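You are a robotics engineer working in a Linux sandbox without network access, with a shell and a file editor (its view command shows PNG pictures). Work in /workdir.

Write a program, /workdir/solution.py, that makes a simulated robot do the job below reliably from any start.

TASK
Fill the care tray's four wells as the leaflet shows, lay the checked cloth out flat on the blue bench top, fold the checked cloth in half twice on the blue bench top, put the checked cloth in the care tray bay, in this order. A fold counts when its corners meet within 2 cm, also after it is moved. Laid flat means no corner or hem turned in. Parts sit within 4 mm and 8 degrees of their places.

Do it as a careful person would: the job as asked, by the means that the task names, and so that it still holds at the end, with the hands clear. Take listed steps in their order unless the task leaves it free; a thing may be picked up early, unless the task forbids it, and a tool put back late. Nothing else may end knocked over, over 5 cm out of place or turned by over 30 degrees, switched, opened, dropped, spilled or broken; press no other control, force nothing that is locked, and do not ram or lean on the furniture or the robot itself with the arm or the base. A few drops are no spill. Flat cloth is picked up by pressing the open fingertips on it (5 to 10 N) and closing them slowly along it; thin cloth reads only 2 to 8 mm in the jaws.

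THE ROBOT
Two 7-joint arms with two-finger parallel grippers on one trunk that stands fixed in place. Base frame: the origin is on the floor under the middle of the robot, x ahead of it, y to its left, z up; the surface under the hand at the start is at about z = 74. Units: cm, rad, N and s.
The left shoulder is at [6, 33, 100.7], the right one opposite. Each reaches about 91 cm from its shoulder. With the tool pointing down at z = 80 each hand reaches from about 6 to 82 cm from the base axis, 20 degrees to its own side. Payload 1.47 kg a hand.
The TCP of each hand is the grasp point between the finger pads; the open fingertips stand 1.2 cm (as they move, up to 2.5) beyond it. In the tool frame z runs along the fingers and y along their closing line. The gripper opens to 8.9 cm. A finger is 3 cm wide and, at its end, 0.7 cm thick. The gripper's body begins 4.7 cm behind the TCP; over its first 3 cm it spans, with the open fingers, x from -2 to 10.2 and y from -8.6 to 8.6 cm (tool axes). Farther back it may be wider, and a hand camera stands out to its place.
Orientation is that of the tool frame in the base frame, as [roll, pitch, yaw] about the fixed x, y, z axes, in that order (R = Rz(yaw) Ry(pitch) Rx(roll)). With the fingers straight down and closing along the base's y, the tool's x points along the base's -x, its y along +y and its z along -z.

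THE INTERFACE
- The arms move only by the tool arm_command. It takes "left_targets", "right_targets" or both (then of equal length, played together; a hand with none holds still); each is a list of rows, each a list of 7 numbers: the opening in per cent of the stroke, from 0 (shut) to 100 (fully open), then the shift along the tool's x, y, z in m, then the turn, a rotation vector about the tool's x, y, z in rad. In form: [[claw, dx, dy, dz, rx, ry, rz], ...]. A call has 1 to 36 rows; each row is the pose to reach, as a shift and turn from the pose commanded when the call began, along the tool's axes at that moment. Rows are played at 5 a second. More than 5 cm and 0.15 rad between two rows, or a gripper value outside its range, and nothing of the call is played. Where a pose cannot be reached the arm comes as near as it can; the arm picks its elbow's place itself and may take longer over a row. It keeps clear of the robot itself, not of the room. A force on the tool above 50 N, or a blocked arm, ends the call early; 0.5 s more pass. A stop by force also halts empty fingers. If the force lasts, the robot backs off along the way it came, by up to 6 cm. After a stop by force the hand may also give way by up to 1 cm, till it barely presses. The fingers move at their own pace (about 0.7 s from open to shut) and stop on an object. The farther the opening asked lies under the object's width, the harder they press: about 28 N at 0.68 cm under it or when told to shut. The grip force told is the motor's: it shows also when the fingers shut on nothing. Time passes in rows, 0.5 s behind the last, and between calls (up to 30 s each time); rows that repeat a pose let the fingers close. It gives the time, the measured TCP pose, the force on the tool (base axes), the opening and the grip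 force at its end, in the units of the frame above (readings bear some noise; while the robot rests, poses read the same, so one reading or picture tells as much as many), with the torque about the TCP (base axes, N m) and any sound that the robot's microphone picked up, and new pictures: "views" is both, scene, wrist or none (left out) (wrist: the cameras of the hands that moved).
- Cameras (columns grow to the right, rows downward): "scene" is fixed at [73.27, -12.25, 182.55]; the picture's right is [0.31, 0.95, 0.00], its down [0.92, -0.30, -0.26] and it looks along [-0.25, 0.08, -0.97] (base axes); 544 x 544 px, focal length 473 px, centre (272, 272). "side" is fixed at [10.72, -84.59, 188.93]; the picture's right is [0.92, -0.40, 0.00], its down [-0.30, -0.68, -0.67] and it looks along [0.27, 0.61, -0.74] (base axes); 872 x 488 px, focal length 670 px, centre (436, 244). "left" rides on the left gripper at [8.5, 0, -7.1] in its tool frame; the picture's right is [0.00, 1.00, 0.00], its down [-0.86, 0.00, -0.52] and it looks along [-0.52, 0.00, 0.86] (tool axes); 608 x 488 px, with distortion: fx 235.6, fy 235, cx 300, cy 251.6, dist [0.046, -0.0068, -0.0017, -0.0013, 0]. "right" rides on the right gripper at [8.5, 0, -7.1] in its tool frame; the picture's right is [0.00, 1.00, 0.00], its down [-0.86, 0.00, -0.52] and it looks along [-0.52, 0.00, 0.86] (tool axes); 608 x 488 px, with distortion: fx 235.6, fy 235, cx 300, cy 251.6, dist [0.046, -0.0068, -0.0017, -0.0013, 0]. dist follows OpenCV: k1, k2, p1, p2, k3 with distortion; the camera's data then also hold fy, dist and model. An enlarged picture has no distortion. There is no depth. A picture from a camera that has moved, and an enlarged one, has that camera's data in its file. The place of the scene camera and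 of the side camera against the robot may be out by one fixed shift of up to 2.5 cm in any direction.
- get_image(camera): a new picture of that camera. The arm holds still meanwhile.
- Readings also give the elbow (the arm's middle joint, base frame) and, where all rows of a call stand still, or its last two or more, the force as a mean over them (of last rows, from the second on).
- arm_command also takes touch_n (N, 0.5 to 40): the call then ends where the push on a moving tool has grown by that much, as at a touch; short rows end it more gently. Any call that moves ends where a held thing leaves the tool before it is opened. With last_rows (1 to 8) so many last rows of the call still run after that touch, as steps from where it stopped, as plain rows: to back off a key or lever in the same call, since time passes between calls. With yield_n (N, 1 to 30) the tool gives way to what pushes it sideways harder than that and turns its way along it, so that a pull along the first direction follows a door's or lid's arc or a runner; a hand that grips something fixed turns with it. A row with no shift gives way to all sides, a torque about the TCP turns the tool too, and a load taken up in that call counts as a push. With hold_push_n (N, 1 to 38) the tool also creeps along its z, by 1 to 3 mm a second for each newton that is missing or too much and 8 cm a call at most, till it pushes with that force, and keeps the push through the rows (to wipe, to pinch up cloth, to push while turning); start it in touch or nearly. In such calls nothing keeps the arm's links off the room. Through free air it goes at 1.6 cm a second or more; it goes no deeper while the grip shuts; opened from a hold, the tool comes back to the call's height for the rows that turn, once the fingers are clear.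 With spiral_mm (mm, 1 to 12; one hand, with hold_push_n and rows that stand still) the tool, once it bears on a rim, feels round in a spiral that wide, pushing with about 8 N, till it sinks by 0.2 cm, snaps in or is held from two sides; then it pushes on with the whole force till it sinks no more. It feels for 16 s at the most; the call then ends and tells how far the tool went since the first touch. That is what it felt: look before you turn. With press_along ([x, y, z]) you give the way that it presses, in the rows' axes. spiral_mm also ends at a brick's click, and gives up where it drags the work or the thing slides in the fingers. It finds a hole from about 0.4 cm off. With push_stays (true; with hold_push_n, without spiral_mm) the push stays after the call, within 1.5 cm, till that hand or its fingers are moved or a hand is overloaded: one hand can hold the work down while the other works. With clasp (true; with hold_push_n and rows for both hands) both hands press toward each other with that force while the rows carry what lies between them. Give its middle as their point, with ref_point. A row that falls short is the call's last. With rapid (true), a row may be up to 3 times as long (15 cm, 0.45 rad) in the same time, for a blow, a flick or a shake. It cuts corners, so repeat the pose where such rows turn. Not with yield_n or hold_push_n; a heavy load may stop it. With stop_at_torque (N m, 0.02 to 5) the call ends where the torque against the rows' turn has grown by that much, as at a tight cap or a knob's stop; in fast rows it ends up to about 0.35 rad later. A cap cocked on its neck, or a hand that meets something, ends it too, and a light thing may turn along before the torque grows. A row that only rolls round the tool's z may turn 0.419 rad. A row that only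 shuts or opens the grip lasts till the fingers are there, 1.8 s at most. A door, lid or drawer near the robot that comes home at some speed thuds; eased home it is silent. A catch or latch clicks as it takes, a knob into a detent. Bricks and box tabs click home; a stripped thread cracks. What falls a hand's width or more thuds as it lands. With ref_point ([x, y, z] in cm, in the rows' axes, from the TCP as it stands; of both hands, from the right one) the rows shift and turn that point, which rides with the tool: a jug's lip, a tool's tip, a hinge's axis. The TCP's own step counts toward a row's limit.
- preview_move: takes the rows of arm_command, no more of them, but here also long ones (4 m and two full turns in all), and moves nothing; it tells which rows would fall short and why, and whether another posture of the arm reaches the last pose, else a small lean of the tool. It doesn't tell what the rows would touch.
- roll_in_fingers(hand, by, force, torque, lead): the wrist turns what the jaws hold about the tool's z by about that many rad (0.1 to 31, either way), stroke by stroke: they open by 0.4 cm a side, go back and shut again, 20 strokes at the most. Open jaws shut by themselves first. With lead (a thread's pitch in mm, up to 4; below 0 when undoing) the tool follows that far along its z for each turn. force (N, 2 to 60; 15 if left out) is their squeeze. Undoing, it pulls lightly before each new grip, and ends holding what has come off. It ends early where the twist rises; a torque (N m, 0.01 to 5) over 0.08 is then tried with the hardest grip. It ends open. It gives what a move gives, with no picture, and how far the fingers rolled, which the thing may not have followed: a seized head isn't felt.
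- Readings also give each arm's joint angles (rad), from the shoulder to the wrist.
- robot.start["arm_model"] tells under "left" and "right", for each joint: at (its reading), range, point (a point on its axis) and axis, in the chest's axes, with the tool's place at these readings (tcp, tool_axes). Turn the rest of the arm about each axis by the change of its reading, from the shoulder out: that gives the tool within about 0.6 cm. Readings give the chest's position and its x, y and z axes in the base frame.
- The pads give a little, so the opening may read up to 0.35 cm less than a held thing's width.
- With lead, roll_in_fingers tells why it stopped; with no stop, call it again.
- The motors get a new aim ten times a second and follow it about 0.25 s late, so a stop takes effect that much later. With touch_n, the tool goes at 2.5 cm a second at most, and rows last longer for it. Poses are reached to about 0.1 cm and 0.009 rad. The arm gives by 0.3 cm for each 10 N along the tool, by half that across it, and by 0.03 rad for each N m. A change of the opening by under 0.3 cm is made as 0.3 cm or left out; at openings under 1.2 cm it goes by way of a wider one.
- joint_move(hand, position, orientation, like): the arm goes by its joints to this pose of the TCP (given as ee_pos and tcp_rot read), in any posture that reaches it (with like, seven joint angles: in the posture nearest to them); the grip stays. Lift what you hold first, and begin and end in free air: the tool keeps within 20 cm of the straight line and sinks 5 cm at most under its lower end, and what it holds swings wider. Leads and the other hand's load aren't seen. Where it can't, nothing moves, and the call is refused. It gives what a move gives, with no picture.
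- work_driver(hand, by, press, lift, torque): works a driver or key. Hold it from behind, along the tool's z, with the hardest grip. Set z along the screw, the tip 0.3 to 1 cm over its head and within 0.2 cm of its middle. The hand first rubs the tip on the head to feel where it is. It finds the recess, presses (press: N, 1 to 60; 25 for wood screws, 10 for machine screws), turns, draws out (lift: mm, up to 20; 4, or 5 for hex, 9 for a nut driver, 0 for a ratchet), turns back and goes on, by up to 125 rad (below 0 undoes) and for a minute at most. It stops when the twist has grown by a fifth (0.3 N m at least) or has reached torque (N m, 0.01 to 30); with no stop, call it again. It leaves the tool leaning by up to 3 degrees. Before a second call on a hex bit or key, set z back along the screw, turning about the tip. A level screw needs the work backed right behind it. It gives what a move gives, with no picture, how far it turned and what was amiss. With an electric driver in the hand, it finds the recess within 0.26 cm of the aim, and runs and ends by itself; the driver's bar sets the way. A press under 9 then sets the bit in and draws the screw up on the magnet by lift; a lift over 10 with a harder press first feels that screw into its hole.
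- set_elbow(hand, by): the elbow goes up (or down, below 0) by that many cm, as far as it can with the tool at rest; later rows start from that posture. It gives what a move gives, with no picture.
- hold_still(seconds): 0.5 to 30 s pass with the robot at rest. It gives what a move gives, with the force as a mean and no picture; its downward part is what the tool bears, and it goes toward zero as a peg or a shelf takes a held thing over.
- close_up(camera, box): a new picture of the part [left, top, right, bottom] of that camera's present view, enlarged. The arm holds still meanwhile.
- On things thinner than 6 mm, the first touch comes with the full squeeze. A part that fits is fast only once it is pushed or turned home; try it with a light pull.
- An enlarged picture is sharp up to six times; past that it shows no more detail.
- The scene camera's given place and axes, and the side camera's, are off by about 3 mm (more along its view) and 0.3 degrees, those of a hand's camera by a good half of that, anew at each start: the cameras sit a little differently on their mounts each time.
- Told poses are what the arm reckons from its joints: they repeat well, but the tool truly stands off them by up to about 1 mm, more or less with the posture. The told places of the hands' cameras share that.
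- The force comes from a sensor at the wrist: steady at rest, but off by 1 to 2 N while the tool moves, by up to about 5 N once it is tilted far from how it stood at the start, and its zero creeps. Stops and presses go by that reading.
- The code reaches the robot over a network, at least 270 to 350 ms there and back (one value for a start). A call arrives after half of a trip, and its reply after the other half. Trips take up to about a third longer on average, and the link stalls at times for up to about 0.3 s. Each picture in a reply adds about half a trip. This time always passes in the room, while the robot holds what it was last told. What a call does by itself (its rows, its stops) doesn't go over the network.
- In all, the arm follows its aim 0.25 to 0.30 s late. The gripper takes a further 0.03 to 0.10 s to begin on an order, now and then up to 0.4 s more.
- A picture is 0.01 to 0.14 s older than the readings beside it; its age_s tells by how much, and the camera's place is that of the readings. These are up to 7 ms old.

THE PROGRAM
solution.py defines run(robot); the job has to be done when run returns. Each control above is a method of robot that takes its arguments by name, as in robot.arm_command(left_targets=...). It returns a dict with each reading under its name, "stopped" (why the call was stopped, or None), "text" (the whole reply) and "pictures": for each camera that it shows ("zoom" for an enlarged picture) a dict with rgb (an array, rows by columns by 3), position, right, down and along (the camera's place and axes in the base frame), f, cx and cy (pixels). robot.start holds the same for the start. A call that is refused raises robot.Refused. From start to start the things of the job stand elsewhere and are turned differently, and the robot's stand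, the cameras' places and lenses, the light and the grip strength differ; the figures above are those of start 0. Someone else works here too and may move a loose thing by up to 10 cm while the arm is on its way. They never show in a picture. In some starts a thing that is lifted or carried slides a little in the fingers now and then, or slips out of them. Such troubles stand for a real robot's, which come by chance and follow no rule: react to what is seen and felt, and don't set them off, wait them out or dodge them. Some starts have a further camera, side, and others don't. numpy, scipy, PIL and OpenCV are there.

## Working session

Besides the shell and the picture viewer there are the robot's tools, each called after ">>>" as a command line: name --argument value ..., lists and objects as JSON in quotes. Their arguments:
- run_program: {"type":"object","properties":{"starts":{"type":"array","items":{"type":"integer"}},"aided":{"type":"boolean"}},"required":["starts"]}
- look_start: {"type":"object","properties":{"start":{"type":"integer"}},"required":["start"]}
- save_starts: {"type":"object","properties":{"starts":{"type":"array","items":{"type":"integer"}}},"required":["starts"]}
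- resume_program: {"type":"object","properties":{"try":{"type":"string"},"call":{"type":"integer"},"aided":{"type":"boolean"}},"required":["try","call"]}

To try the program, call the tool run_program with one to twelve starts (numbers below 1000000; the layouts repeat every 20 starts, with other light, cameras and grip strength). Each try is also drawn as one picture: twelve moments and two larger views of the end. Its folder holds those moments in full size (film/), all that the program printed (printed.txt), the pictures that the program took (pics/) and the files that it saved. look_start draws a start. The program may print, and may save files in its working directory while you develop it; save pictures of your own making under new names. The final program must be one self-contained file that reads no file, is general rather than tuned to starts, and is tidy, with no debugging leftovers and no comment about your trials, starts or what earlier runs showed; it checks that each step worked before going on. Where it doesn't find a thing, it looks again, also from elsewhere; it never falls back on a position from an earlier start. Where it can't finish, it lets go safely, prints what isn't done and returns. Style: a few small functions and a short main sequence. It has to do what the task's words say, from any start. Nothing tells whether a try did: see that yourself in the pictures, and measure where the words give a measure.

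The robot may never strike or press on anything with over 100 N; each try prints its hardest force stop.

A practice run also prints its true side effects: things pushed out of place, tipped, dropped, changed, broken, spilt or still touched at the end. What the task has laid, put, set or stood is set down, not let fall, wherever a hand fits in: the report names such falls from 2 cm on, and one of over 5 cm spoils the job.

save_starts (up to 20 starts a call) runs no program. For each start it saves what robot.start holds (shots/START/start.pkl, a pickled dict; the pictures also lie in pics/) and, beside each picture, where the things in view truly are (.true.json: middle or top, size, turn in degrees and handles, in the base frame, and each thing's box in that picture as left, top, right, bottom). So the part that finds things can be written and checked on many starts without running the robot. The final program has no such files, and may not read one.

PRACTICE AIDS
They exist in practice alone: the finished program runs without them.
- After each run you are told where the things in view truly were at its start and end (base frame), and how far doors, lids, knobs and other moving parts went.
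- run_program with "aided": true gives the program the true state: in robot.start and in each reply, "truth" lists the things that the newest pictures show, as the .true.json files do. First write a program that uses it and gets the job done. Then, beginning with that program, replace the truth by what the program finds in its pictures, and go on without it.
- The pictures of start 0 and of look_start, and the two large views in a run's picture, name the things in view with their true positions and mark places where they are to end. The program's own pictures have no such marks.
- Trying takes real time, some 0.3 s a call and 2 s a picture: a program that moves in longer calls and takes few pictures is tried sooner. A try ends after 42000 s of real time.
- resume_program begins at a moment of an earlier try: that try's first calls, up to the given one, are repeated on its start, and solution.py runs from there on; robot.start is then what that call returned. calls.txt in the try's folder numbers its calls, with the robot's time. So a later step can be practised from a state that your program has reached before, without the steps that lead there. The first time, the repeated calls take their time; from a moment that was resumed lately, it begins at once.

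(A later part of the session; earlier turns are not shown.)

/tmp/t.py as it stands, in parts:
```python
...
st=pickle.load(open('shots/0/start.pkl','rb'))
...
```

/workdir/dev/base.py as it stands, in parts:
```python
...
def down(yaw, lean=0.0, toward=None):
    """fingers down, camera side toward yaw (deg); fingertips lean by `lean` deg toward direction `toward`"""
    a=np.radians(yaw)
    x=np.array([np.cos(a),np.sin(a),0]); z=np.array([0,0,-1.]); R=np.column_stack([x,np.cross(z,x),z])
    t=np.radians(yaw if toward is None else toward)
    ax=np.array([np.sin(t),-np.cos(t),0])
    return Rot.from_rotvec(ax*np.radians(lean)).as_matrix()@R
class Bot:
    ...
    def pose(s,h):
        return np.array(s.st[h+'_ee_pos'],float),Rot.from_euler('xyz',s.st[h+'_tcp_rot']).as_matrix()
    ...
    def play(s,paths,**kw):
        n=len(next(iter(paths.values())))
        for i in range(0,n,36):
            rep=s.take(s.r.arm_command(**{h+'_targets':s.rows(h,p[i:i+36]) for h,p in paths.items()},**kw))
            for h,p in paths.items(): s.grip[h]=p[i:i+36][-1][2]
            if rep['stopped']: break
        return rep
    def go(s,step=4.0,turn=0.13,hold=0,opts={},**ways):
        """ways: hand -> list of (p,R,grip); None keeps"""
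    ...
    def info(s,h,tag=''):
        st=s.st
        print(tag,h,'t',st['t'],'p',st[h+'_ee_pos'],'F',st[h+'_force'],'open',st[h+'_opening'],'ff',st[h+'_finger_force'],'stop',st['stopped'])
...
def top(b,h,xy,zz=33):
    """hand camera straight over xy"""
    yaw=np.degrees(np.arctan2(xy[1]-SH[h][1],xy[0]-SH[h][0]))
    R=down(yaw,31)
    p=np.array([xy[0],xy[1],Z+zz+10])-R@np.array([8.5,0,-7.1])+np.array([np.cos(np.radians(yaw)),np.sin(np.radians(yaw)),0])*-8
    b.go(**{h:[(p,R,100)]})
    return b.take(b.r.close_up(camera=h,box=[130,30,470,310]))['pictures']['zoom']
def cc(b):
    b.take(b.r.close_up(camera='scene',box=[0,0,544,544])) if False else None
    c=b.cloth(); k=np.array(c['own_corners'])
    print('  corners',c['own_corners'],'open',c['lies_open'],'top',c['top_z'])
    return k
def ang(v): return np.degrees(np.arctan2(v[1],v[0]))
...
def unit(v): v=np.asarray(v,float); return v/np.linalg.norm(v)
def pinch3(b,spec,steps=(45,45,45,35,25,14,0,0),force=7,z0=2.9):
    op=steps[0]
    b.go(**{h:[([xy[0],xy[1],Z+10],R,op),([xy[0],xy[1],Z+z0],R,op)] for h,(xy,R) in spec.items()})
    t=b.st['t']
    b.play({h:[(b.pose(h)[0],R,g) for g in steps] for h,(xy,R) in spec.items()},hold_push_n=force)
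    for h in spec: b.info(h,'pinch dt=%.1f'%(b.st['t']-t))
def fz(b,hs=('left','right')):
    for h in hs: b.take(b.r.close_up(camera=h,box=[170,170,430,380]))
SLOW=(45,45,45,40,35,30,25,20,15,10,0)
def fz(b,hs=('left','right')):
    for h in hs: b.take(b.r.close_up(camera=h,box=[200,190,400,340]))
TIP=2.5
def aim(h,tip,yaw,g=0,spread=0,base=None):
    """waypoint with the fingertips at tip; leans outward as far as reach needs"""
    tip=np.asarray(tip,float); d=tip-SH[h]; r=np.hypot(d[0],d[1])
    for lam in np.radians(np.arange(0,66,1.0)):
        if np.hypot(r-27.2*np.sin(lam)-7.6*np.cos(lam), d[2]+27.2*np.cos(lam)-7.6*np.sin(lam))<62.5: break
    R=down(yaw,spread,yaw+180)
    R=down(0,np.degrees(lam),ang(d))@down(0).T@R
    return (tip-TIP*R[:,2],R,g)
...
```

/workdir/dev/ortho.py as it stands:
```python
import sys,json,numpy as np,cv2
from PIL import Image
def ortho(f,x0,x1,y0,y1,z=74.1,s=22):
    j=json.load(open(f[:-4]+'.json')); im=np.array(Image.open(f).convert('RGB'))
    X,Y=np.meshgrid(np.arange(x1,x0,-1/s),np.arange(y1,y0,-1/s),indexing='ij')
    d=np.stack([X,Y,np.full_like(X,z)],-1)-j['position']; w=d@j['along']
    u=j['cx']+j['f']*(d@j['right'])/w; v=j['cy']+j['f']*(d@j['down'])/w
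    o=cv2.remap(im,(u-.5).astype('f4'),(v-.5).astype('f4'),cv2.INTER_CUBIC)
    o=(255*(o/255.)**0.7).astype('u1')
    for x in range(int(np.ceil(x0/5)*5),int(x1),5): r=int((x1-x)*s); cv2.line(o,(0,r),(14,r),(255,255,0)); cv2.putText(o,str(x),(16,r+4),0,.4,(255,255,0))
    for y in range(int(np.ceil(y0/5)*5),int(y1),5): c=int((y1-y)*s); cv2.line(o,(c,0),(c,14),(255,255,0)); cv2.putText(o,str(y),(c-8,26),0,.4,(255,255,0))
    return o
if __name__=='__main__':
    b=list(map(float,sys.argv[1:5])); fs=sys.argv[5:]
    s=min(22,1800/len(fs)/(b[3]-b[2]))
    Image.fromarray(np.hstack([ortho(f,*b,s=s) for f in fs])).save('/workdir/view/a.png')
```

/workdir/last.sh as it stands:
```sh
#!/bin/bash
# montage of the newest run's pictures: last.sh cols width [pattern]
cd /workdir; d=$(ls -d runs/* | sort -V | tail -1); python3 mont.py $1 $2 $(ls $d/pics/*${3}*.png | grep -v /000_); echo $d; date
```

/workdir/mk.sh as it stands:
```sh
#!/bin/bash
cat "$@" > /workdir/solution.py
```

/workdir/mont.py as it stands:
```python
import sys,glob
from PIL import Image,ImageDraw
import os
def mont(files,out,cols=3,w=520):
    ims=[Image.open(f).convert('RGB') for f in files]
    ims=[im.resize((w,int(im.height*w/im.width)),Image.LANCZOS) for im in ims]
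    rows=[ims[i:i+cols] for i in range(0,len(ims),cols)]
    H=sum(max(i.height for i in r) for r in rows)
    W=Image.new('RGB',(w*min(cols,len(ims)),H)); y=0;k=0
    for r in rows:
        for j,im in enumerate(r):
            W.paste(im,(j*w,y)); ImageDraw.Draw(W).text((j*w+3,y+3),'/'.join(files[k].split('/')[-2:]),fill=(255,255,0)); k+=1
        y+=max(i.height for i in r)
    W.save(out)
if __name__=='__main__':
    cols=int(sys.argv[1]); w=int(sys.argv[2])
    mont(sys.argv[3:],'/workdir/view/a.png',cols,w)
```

View /workdir/view/a.png

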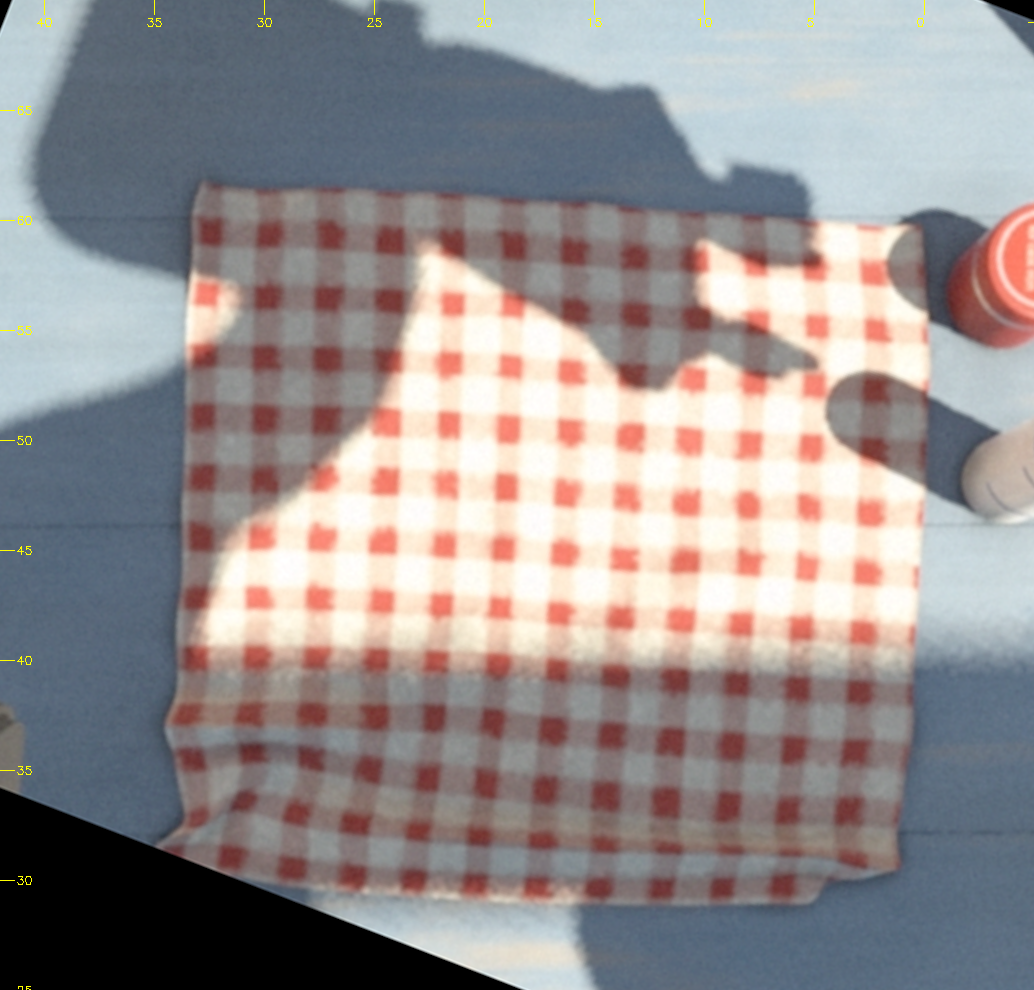

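```bash
cd /workdir && cat > dev/lib2.py <<'E'
BOTH=('left','right')
def dirv(a): return np.array([np.cos(np.radians(a)),np.sin(np.radians(a))])
def way(h,tip,yaw,tilt=0,head=0,g=0):
    """tilt: wrist leads toward heading"""
    p,R,g=aim(h,tip,yaw,g)
    R=down(0,tilt,head+180)@down(0).T@R
    return (np.asarray(tip)-TIP*R[:,2],R,g)
def duo(b,c,th,w,pts,head,**kw):
    """pts: (along heading, height, tilt, grip)"""
    ways={}
    for h,sg in (('left',1),('right',-1)):
        ways[h]=[way(h,[*(np.asarray(c)+sg*w*dirv(th)+a*dirv(head)),Z+z],th if sg>0 else th-180,t,head,g) for a,z,t,g in pts]
    r=b.go(**ways,**kw)
    if r['stopped']: print('STOP',r['stopped'])
    return r
def grab(b,L,R_,force=6):
    th=ang(L-R_)
    spec={'left':(L,down(th)),'right':(R_,down(th-180))}
    b.go(left=[([*L,Z+15],spec['left'][1],45)],right=[([*R_,Z+15],spec['right'][1],45)])
    pinch3(b,spec,steps=SLOW+(0,),force=force)
    return (L+R_)/2,th,np.linalg.norm(L-R_)/2
def hem(b,kl,kr,side,inset=2.4):
    e=unit(kl-kr); n=side*np.array([e[1],-e[0]])
    return grab(b,kl-1.7*e+inset*n,kr+1.7*e+inset*n)
def look(b,xy):
    b.go(step=3,**{h:[([*b.pose(h)[0][:2],Z+18],)] for h in BOTH})
    b.go(right=[([45,-15,Z+25],down(-90),45)])
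    top(b,'left',xy); return cc(b)[:,:2]
E
cat > dev/e3.py <<'E'
def run(robot):
    b=Bot(robot)
    k=cc(b)[:,:2]
    c,th,w=hem(b,np.array([30.5,34.5]),np.array([30.0,1.5]),1)
    duo(b,c,th,w,[(0,3,0,0),(2,5.5,0,0),(6,5,0,0),(7,5,0,30),(8,5.5,0,60)],th+90,step=1.5)
    k=look(b,(42,18))
    c,th,w=hem(b,k[3],k[2],-1)
    duo(b,c,th,w,[(0,2,0,0),(2,3.5,0,0),(8,3,0,0),(9,3,0,30),(10,3.5,0,60)],th-90,step=1.5)
    k=look(b,(48,18))
    L=(k[0]+k[3])/2; Rr=(k[1]+k[2])/2; e=unit(L-Rr)
    c,th,w=grab(b,L-2*e,Rr+2*e)
    duo(b,c,th,w,[(0,4,0,0),(0,19,0,0),(-12,19,0,0),(-12,17,0,0)],th+90,step=2.5,hold=3); cc(b); fz(b)
    duo(b,c,th,w,[(-4,12.5,10,0),(7,2,25,0),(10,1.2,25,0)],th+90,step=2); cc(b)
    b.go(left=[(None,None,25)],right=[(None,None,25)],hold=2)
    b.go(step=2,**{h:[(b.pose(h)[0]-8*b.pose(h)[1][:,2],)] for h in BOTH})
    k=look(b,c)
E
./mk.sh dev/base.py dev/kin.py dev/lib2.py dev/e3.py
```

```text
(no output)
```

>>> resume_program --try "015_start0" --call 73 --aided true

```text
start 0: the program ran to its end; ended at 291 s after 29 calls; force stops 0; side effects: none; picture: runs/016_start0/film.png
truly, at the start (base frame, cm): flax oil bottle middle [57.7, -36.8, 78.9], turned -12.0 degrees; wax tin middle [56.4, -3.4, 75.7], turned 177.0 degrees; scouring salt jar middle [47.9, -3.6, 77.5], turned -53.0 degrees; pot brush middle [53.1, -12.7, 77.5], turned 180.0 degrees; checked cloth middle [46.1, 40.6, 75.6], its own corners [[41.1, 45.5, 74.1], [33.6, 39.7, 74.9], [54.0, 40.8, 74.1], [52.5, 50.4, 74.1]], 29% lying open; blue bench top top [53.0, 5.0, 74.0], turned -90.0 degrees; care tray bay top [33.5, -28.0, 74.6], turned -90.0 degrees; care tray middle [36.6, -28.0, 75.4], turned -90.0 degrees; leaflet middle [75.8, -27.3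, 87.3], turned -89.0 degrees
truly, at the end (base frame, cm): flax oil bottle middle [57.7, -36.8, 78.9], turned -12.0 degrees; wax tin middle [56.4, -3.4, 75.7], turned 177.0 degrees; scouring salt jar middle [47.9, -3.6, 77.5], turned -53.0 degrees; pot brush middle [53.1, -12.7, 77.5], turned 180.0 degrees; checked cloth middle [42.5, 16.2, 74.3], its own corners [[48.0, 34.5, 74.2], [47.9, 3.5, 75.0], [49.4, -1.1, 74.2], [51.9, 31.1, 75.2]], 52% lying open; blue bench top top [53.0, 5.0, 74.0], turned -90.0 degrees; care tray bay top [33.5, -28.0, 74.6], turned -90.0 degrees; care tray middle [36.6, -28.0, 75.4], turned -90.0 degrees; leaflet middle [75.8, -27.3, 87.3], turned -89.0 degrees
  corners [[31.0, 34.9, 74.1], [31.9, 3.7, 74.1], [59.2, 0.5, 74.6], [60.9, 32.3, 75.4]] open 0.92 top 75.7
pinch dt=9.5 left t 215.5 p [32.94, 32.84, 76.65] F [0.3, 0.1, 5.3] open 0.24 ff 14.8 stop None
pinch dt=9.5 right t 215.5 p [32.57, 3.26, 77.12] F [1.0, -0.2, 5.9] open 0.28 ff 27.6 stop None
  corners [[23.5, 33.7, 74.6], [26.1, 2.4, 74.1], [51.9, 0.5, 74.6], [53.5, 32.1, 75.4]] open 0.86 top 77.2
pinch dt=5.7 left t 242.1 p [51.17, 30.51, 76.62] F [-1.6, -0.3, 6.7] open 0.24 ff 21.1 stop None
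pinch dt=5.7 right t 242.1 p [49.66, 2.3, 76.66] F [-0.7, -0.1, 5.7] open 0.24 ff 28.0 stop None
  corners [[30.6, 34.3, 74.1], [30.7, 2.8, 74.1], [61.4, -0.1, 74.2], [60.3, 32.2, 74.6]] open 0.93 top 77.2
pinch dt=8.3 left t 269.8 p [45.54, 31.21, 76.62] F [-1.1, 0.1, 7.8] open 0.28 ff 14.3 stop None
pinch dt=8.3 right t 269.8 p [46.06, 3.52, 76.65] F [-0.6, -0.3, 6.6] open 0.24 ff 27.6 stop None
  corners [[56.4, 34.7, 77.7], [58.4, 3.1, 77.5], [59.5, -1.3, 77.8], [57.6, 31.1, 74.3]] open 0.08 top 92.2
  corners [[48.0, 34.5, 74.2], [47.8, 3.4, 75.1], [49.3, -1.2, 74.2], [51.9, 31.1, 75.2]] open 0.5 top 76.5
  corners [[48.0, 34.5, 74.2], [47.9, 3.5, 75.0], [49.4, -1.1, 74.2], [51.9, 31.1, 75.2]] open 0.52 top 75.9
```

```bash
cd /workdir && ./last.sh 3 600
```

```text
runs/016_start0
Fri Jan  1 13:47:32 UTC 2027
```

View /workdir/view/a.png

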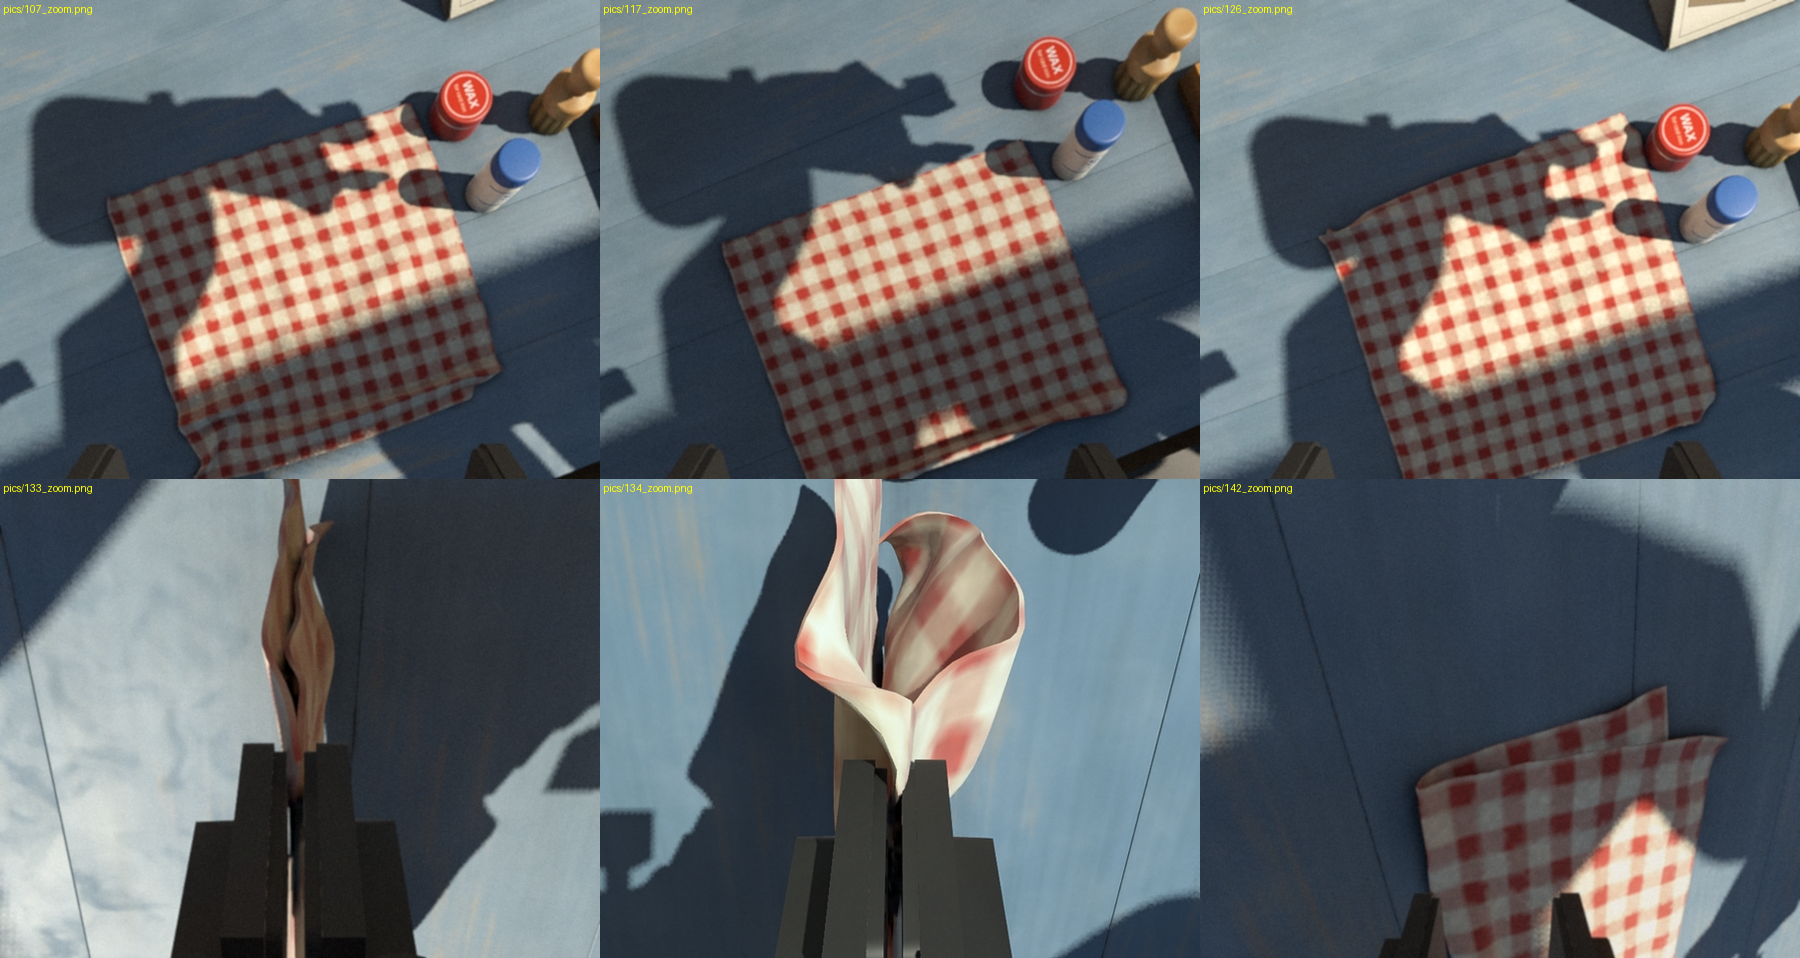

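```bash
cd /workdir && python3 dev/ortho.py 20 66 -5 40 runs/016_start0/pics/117_zoom.png runs/016_start0/pics/126_zoom.png; tail -12 runs/016_start0/calls.txt
```

```text
91 261.5 s arm_command
92 269.8 s arm_command
93 274.9 s arm_command
94 275.2 s close_up
95 275.8 s close_up
96 280.5 s arm_command
97 282.2 s arm_command
98 284.8 s arm_command
99 285.9 s arm_command
100 288.7 s arm_command
101 290.0 s arm_command
102 290.3 s close_up
```

View /workdir/view/a.png

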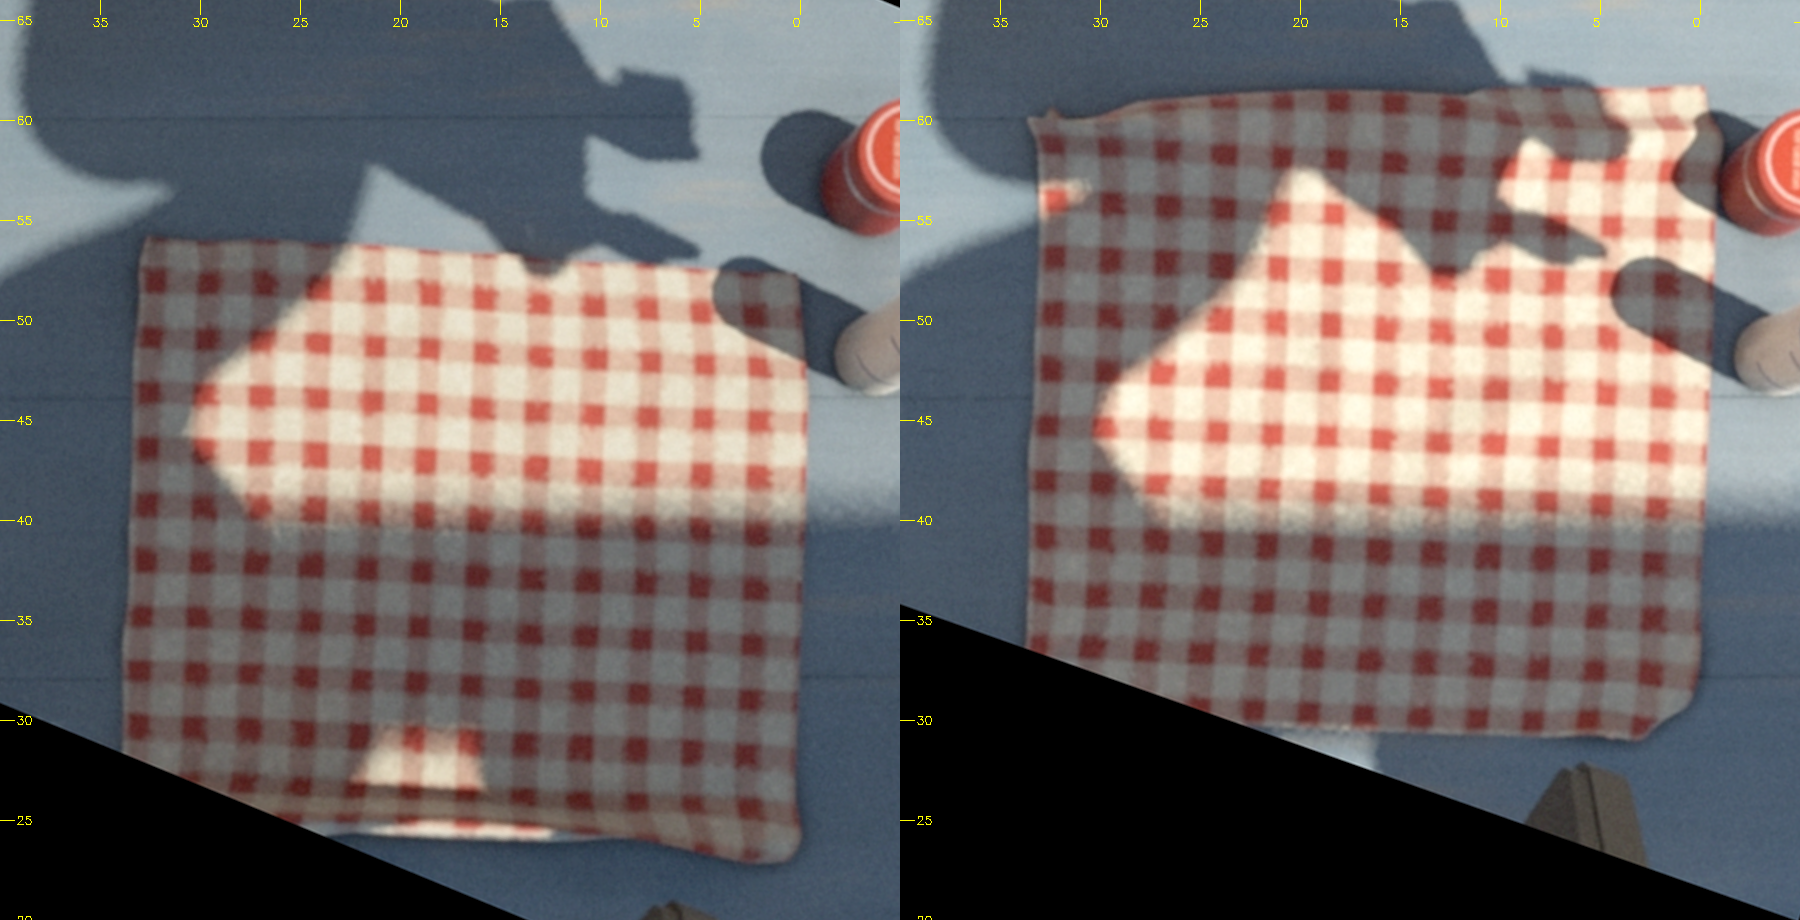

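View /workdir/runs/016_start0/film.png

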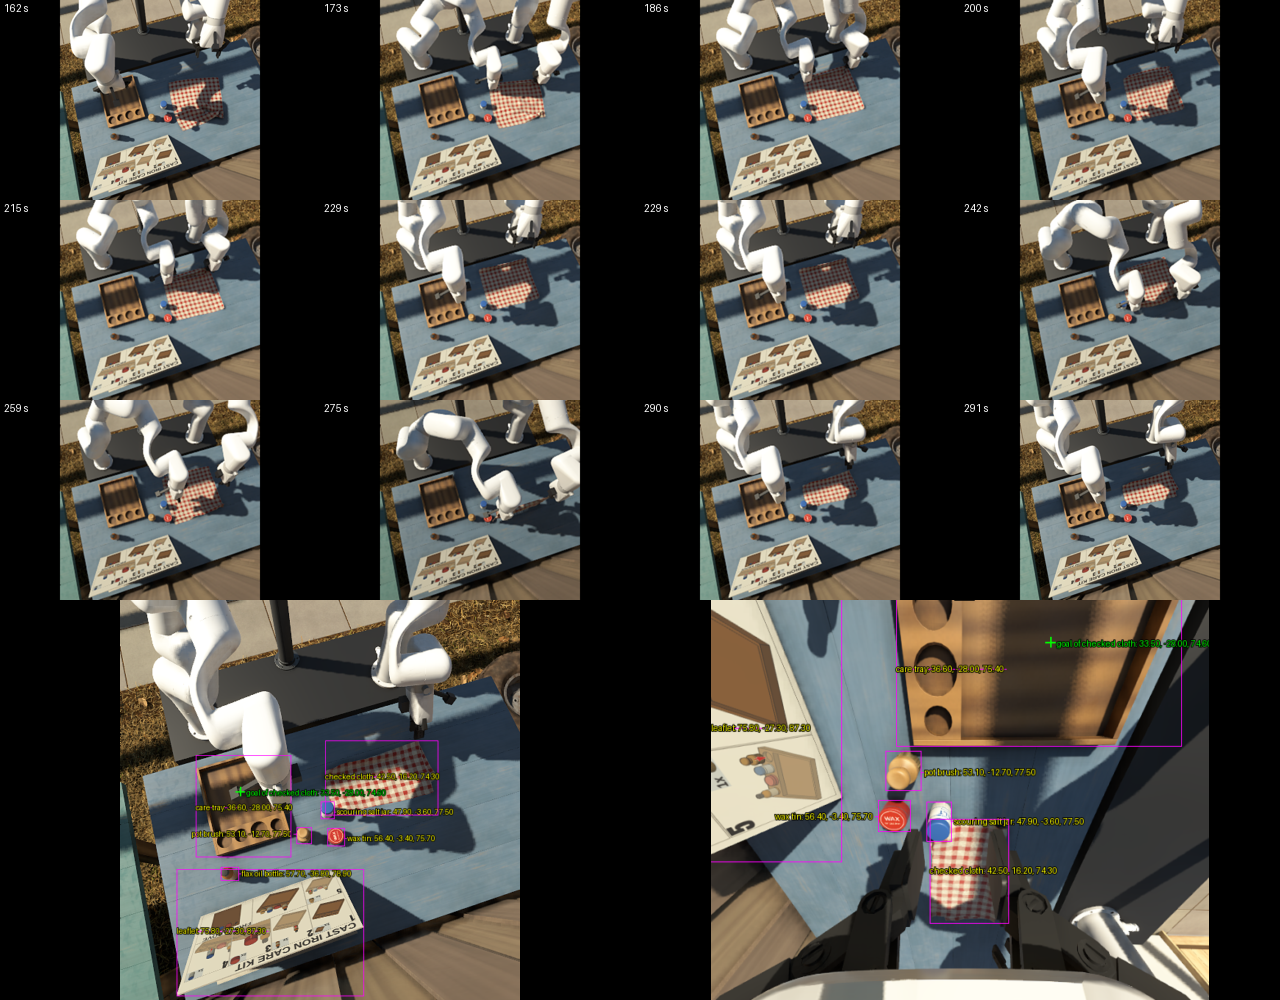

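```bash
cd /workdir
cat > dev/e4.py <<'E'
def look2(b,xy):
    b.go(step=4,left=[([xy[0],xy[1]+16,Z+22],down(60),45)],right=[([45,-15,Z+25],down(-90),45)])
    top(b,'left',xy); return cc(b)[:,:2]
def lay(b,kl,kr,side,mode,inset,endx):
    e=unit(kl-kr); n=side*np.array([e[1],-e[0]]); th=ang(e)
    dy={'left':0,'right':0}
    if mode=='hem': L,R_=kl-1.5*e+inset*n,kr+1.5*e+inset*n
    else:
        L,R_=kl+inset*unit(n-e),kr+inset*unit(n+e); dy={'left':-45*side,'right':45*side}
    spec={'left':(L,down(th+dy['left'])),'right':(R_,down(th-180+dy['right']))}
    b.go(left=[([*L,Z+15],spec['left'][1],45)],right=[([*R_,Z+15],spec['right'][1],45)])
    pinch3(b,spec,steps=SLOW+(0,),force=6)
    w=np.linalg.norm(L-R_)/2-(0.1 if mode=='hem' else 1.2); y=19; x0=(L[0]+R_[0])/2; d=-side
    def P(pts,**kw):
        r=b.go(left=[way('left',[x,y+w,Z+z],90+dy['left']) for x,z in pts],right=[way('right',[x,y-w,Z+z],-90+dy['right']) for x,z in pts],**kw)
        if r['stopped']: print('STOP',r['stopped'])
    s=endx-d*36
    P([(x0-d*1,5),(x0-d*10,22),((x0+s)/2,35),(s,35),(s,33)],step=3.5,hold=3)
    print('  F',b.st['left_force'],b.st['right_force']); cc(b)
    P([(s+d*13,25),(endx-d*1.5,4),(endx,3.5),(endx-d*2.5,0.5)],step=2)
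    cc(b); fz(b)
    paths={}
    for h,sg in (('left',1),('right',-1)):
        p,R=b.pose(h); v=np.array([d,0,0.]); u=v if mode=='hem' else unit([d,sg,0])
        paths[h]=[(p,R,0)]*3+[(p+u*g/100*4.44+v*f,R,g) for g,f in ((14,0),(22,0.3),(30,.6),(38,1),(46,1.5),(52,2),(52,3),(52,4),(52,5))]
    b.play(paths,hold_push_n=3)
    for h in BOTH: b.info(h,'unpinch')
    b.go(step=2,**{h:[(b.pose(h)[0]+[0,0,10],)] for h in BOTH})
    return look2(b,(48,19))
def run(robot):
    b=Bot(robot)
    k=cc(b)[:,:2]
    for mode,inset in (('hem',2.4),('hem',3.5),('diag',3.0)):
        print('==',mode,inset)
        k=lay(b,k[3],k[2],-1,mode,inset,62)
        k=lay(b,k[0],k[1],1,mode,inset,36)
E
./mk.sh dev/base.py dev/kin.py dev/lib2.py dev/e4.py
```

```text
(no output)
```

>>> resume_program --try "015_start0" --call 73 --aided true

```text
start 0: the program ran to its end; ended at 436 s after 72 calls; force stops 0; side effects: none; picture: runs/017_start0/film.png
truly, at the start (base frame, cm): flax oil bottle middle [57.7, -36.8, 78.9], turned -12.0 degrees; wax tin middle [56.4, -3.4, 75.7], turned 177.0 degrees; scouring salt jar middle [47.9, -3.6, 77.5], turned -53.0 degrees; pot brush middle [53.1, -12.7, 77.5], turned 180.0 degrees; checked cloth middle [46.1, 40.6, 75.6], its own corners [[41.1, 45.5, 74.1], [33.6, 39.7, 74.9], [54.0, 40.8, 74.1], [52.5, 50.4, 74.1]], 29% lying open; blue bench top top [53.0, 5.0, 74.0], turned -90.0 degrees; care tray bay top [33.5, -28.0, 74.6], turned -90.0 degrees; care tray middle [36.6, -28.0, 75.4], turned -90.0 degrees; leaflet middle [75.8, -27.3, 87.3], turned -89.0 degrees
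truly, at the end (base frame, cm): flax oil bottle middle [57.7, -36.8, 78.9], turned -12.0 degrees; wax tin middle [56.4, -3.4, 75.7], turned 177.0 degrees; scouring salt jar middle [47.9, -3.6, 77.5], turned -53.0 degrees; pot brush middle [53.1, -12.7, 77.5], turned 180.0 degrees; checked cloth middle [41.5, 17.9, 74.9], its own corners [[30.2, 28.7, 74.1], [28.7, 8.7, 74.2], [47.4, 4.2, 74.1], [55.3, 31.2, 74.1]], 64% lying open; blue bench top top [53.0, 5.0, 74.0], turned -90.0 degrees; care tray bay top [33.5, -28.0, 74.6], turned -90.0 degrees; care tray middle [36.6, -28.0, 75.4], turned -90.0 degrees; leaflet middle [75.8, -27.3, 87.3], turned -89.0 degrees
[66.8, 33.94, 76.73] F [0.1, 0.1, 0.3] open 4.64 ff 0.1 stop None
unpinch right t 311.2 p [66.77, 4.01, 76.73] F [-0.4, 0.0, 0.8] open 4.68 ff 0.4 stop None
  corners [[36.2, 29.4, 74.1], [46.2, 1.8, 74.1], [57.5, 4.3, 74.1], [68.7, 33.6, 74.9]] open 0.7 top 77.4
pinch dt=4.1 left t 331.6 p [40.09, 29.19, 76.62] F [-0.8, 0.0, 6.5] open 0.24 ff 22.4 stop None
pinch dt=4.1 right t 331.6 p [49.09, 4.48, 76.69] F [0.0, -0.6, 4.7] open 0.28 ff 28.0 stop None
  F [0.1, 0.0, 0.1] [-0.4, -0.2, 0.0]
  corners [[71.4, 33.4, 105.3], [71.3, 5.0, 105.0], [75.4, 1.6, 79.2], [73.8, 33.5, 78.7]] open 0.15 top 108.6
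  corners [[37.1, 33.5, 74.2], [36.9, 4.5, 74.1], [61.1, 1.6, 74.1], [63.7, 34.5, 74.7]] open 0.81 top 76.6
unpinch left t 347.3 p [31.34, 31.97, 76.52] F [1.1, 0.1, 3.1] open 4.64 ff 0.6 stop None
unpinch right t 347.3 p [31.26, 5.81, 76.55] F [0.5, -0.2, 2.5] open 4.64 ff 0.2 stop None
  corners [[29.2, 32.8, 74.1], [28.1, 4.1, 74.1], [58.3, 3.0, 74.1], [58.5, 36.0, 74.8]] open 0.88 top 76.6
== diag 3.0
pinch dt=9.7 left t 373.3 p [56.45, 33.89, 76.6] F [-0.8, -0.5, 6.0] open 0.24 ff 21.2 stop None
pinch dt=9.7 right t 373.3 p [56.31, 4.96, 76.69] F [0.4, -0.8, 5.8] open 0.0 ff 6.6 stop None
  F [0.2, 0.2, 0.1] [-0.2, 0.1, 0.4]
  corners [[29.2, 39.2, 80.0], [31.3, 22.1, 74.1], [27.0, 32.5, 79.4], [26.4, 33.3, 105.8]] open 0.16 top 108.2
  corners [[38.9, 40.1, 74.1], [31.6, 22.5, 74.1], [47.1, 34.5, 74.1], [60.2, 33.4, 74.2]] open 0.38 top 78.4
unpinch left t 389.1 p [66.09, 34.02, 76.72] F [0.2, 0.0, 0.3] open 4.6 ff 0.5 stop None
unpinch right t 389.1 p [66.13, 4.29, 76.38] F [-1.8, -1.2, 3.2] open 4.64 ff 0.2 stop None
  corners [[39.5, 41.4, 74.1], [33.0, 23.2, 74.1], [49.6, 34.6, 74.1], [68.0, 33.3, 74.5]] open 0.42 top 78.0
pinch dt=5.6 left t 409.9 p [40.79, 38.71, 76.68] F [0.4, -1.4, 4.4] open 0.28 ff 28.0 stop None
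pinch dt=5.6 right t 409.9 p [35.63, 24.67, 76.89] F [-1.0, 0.1, 6.3] open 0.24 ff 27.5 stop None
  F [0.3, 0.0, 0.2] [-0.1, -0.2, 0.2]
  corners [[71.9, 26.3, 105.4], [69.9, 10.5, 97.3], [70.7, 7.8, 87.8], [74.0, 28.0, 78.6]] open 0.17 top 107.9
  corners [[37.0, 25.8, 74.2], [33.9, 8.7, 75.1], [48.9, 4.7, 74.1], [60.7, 28.6, 74.1]] open 0.57 top 78.2
unpinch left t 426.6 p [31.84, 26.78, 76.56] F [0.9, -0.1, 2.5] open 4.64 ff 0.1 stop None
unpinch right t 426.6 p [31.67, 11.11, 76.77] F [0.5, -0.3, 2.2] open 4.6 ff 0.6 stop None
  corners [[30.2, 28.7, 74.1], [28.7, 8.7, 74.2], [47.4, 4.2, 74.1], [55.3, 31.2, 74.1]] open 0.64 top 77.8
```

```bash
cd /workdir && ./last.sh 6 320
```

```text
runs/017_start0
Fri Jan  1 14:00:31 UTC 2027
```

View /workdir/view/a.png

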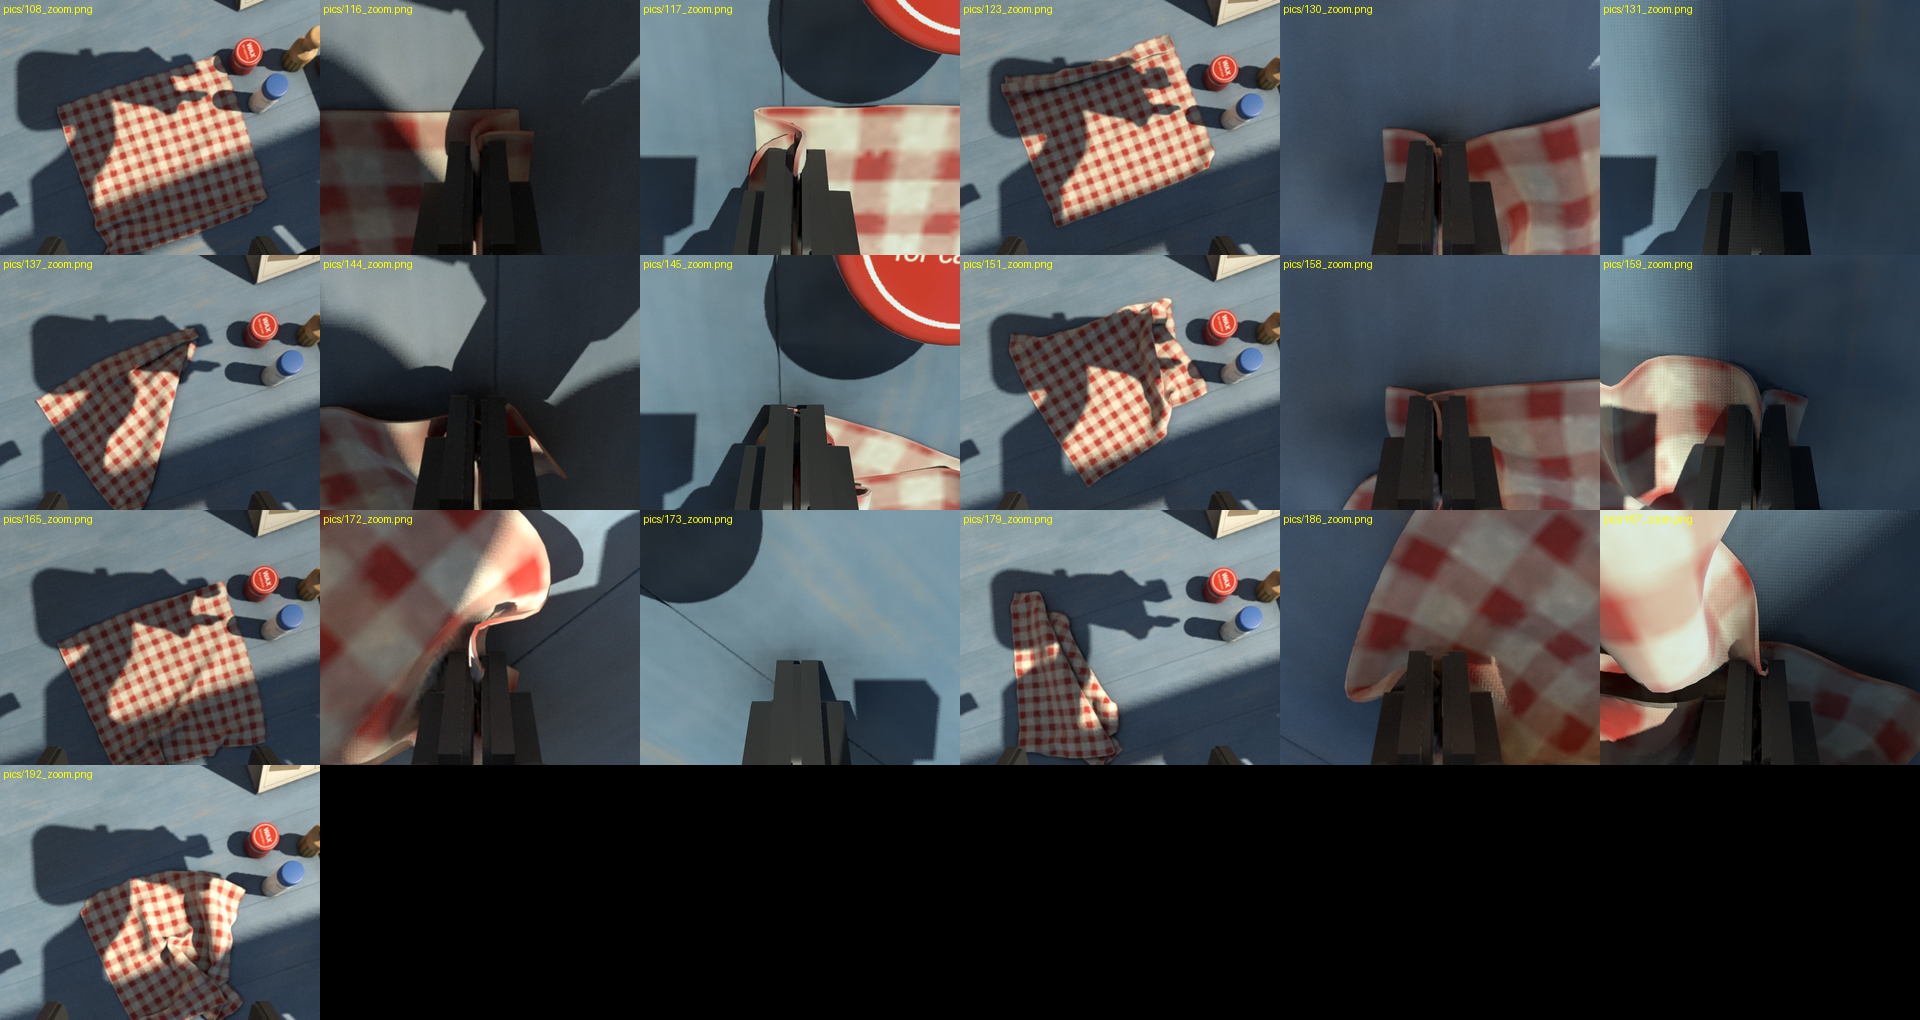

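```bash
cd /workdir; head -32 runs/017_start0/printed.txt | cut -c1-150; python3 dev/ortho.py 24 72 -5 42 runs/017_start0/pics/123_zoom.png runs/017_start0/pics/165_zoom.png
```

```text
  corners [[31.0, 34.9, 74.1], [31.9, 3.7, 74.1], [59.2, 0.5, 74.6], [60.9, 32.3, 75.4]] open 0.92 top 75.7
== hem 2.4
pinch dt=8.4 left t 214.3 p [58.46, 30.97, 76.63] F [-0.7, 0.1, 5.5] open 0.28 ff 17.7 stop None
pinch dt=8.4 right t 214.3 p [56.99, 2.16, 76.72] F [0.0, 0.2, 5.9] open 0.84 ff 2.6 stop None
  F [0.5, -0.2, 0.2] [-0.1, 0.2, -0.2]
  corners [[27.5, 35.7, 78.4], [28.3, 4.2, 79.5], [26.1, 2.8, 106.4], [27.1, 35.1, 105.5]] open 0.08 top 108.3
  corners [[34.2, 35.5, 74.1], [36.1, 4.1, 74.1], [59.6, 2.7, 74.3], [61.1, 35.2, 74.9]] open 0.82 top 76.1
unpinch left t 230.2 p [66.83, 33.34, 76.74] F [0.1, 0.1, 0.1] open 4.64 ff 0.0 stop None
unpinch right t 230.2 p [66.88, 4.77, 76.71] F [-0.2, 0.0, 0.4] open 4.64 ff 0.0 stop None
  corners [[39.1, 34.7, 74.1], [42.3, 3.5, 74.1], [67.0, 2.5, 74.7], [69.6, 34.6, 74.7]] open 0.84 top 76.3
pinch dt=8.4 left t 253.5 p [41.71, 33.38, 76.69] F [0.8, -0.8, 5.5] open 0.24 ff 12.4 stop None
pinch dt=8.4 right t 253.5 p [44.61, 5.39, 76.74] F [-1.3, 0.1, 6.6] open 0.84 ff 3.1 stop None
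STOP stopped in row 3 (right hand): the held thing left the tool; the commanded pose is now the measured one
  F [-0.1, 0.2, 0.0] [-0.4, -0.1, 0.1]
  corners [[44.2, 34.6, 79.2], [39.3, 2.9, 74.1], [65.1, 2.3, 74.7], [69.4, 34.4, 74.8]] open 0.75 top 82.1
  corners [[36.8, 34.6, 74.1], [46.7, 26.8, 74.1], [61.9, 5.8, 74.5], [63.1, 38.8, 74.9]] open 0.52 top 76.5
unpinch left t 266.6 p [31.21, 33.03, 76.57] F [0.9, -0.3, 2.6] open 4.68 ff 0.5 stop None
unpinch right t 266.6 p [31.15, 4.94, 76.36] F [1.0, -0.4, 2.5] open 4.64 ff 0.0 stop None
  corners [[31.4, 33.9, 74.1], [43.7, 26.5, 74.1], [61.4, 7.5, 74.3], [57.9, 40.5, 74.9]] open 0.54 top 77.0
== hem 3.5
pinch dt=13.2 left t 295.2 p [54.71, 38.62, 76.64] F [-0.9, 0.0, 5.9] open 0.2 ff 10.2 stop None
pinch dt=13.2 right t 295.2 p [57.89, 8.77, 76.84] F [0.0, 0.6, 6.5] open 0.2 ff 11.9 stop None
  F [0.0, 0.1, -0.1] [-0.4, -0.1, -0.1]
  corners [[24.4, 29.0, 78.2], [21.6, 4.4, 87.2], [27.0, 4.9, 96.7], [29.0, 33.1, 106.3]] open 0.16 top 108.0
  corners [[33.9, 30.3, 74.1], [44.1, 3.2, 74.1], [53.2, 5.6, 74.1], [62.3, 32.6, 75.4]] open 0.63 top 77.4
unpinch left t 311.2 p [66.8, 33.94, 76.73] F [0.1, 0.1, 0.3] open 4.64 ff 0.1 stop None
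unpinch right t 311.2 p [66.77, 4.01, 76.73] F [-0.4, 0.0, 0.8] open 4.68 ff 0.4 stop None
  corners [[36.2, 29.4, 74.1], [46.2, 1.8, 74.1], [57.5, 4.3, 74.1], [68.7, 33.6, 74.9]] open 0.7 top 77.4
pinch dt=4.1 left t 331.6 p [40.09, 29.19, 76.62] F [-0.8, 0.0, 6.5] open 0.24 ff 22.4 stop None
pinch dt=4.1 right t 331.6 p [49.09, 4.48, 76.69] F [0.0, -0.6, 4.7] open 0.28 ff 28.0 stop None
  F [0.1, 0.0, 0.1] [-0.4, -0.2, 0.0]
  corners [[71.4, 33.4, 105.3], [71.3, 5.0, 105.0], [75.4, 1.6, 79.2], [73.8, 33.5, 78.7]] open 0.15 top 108.6
```

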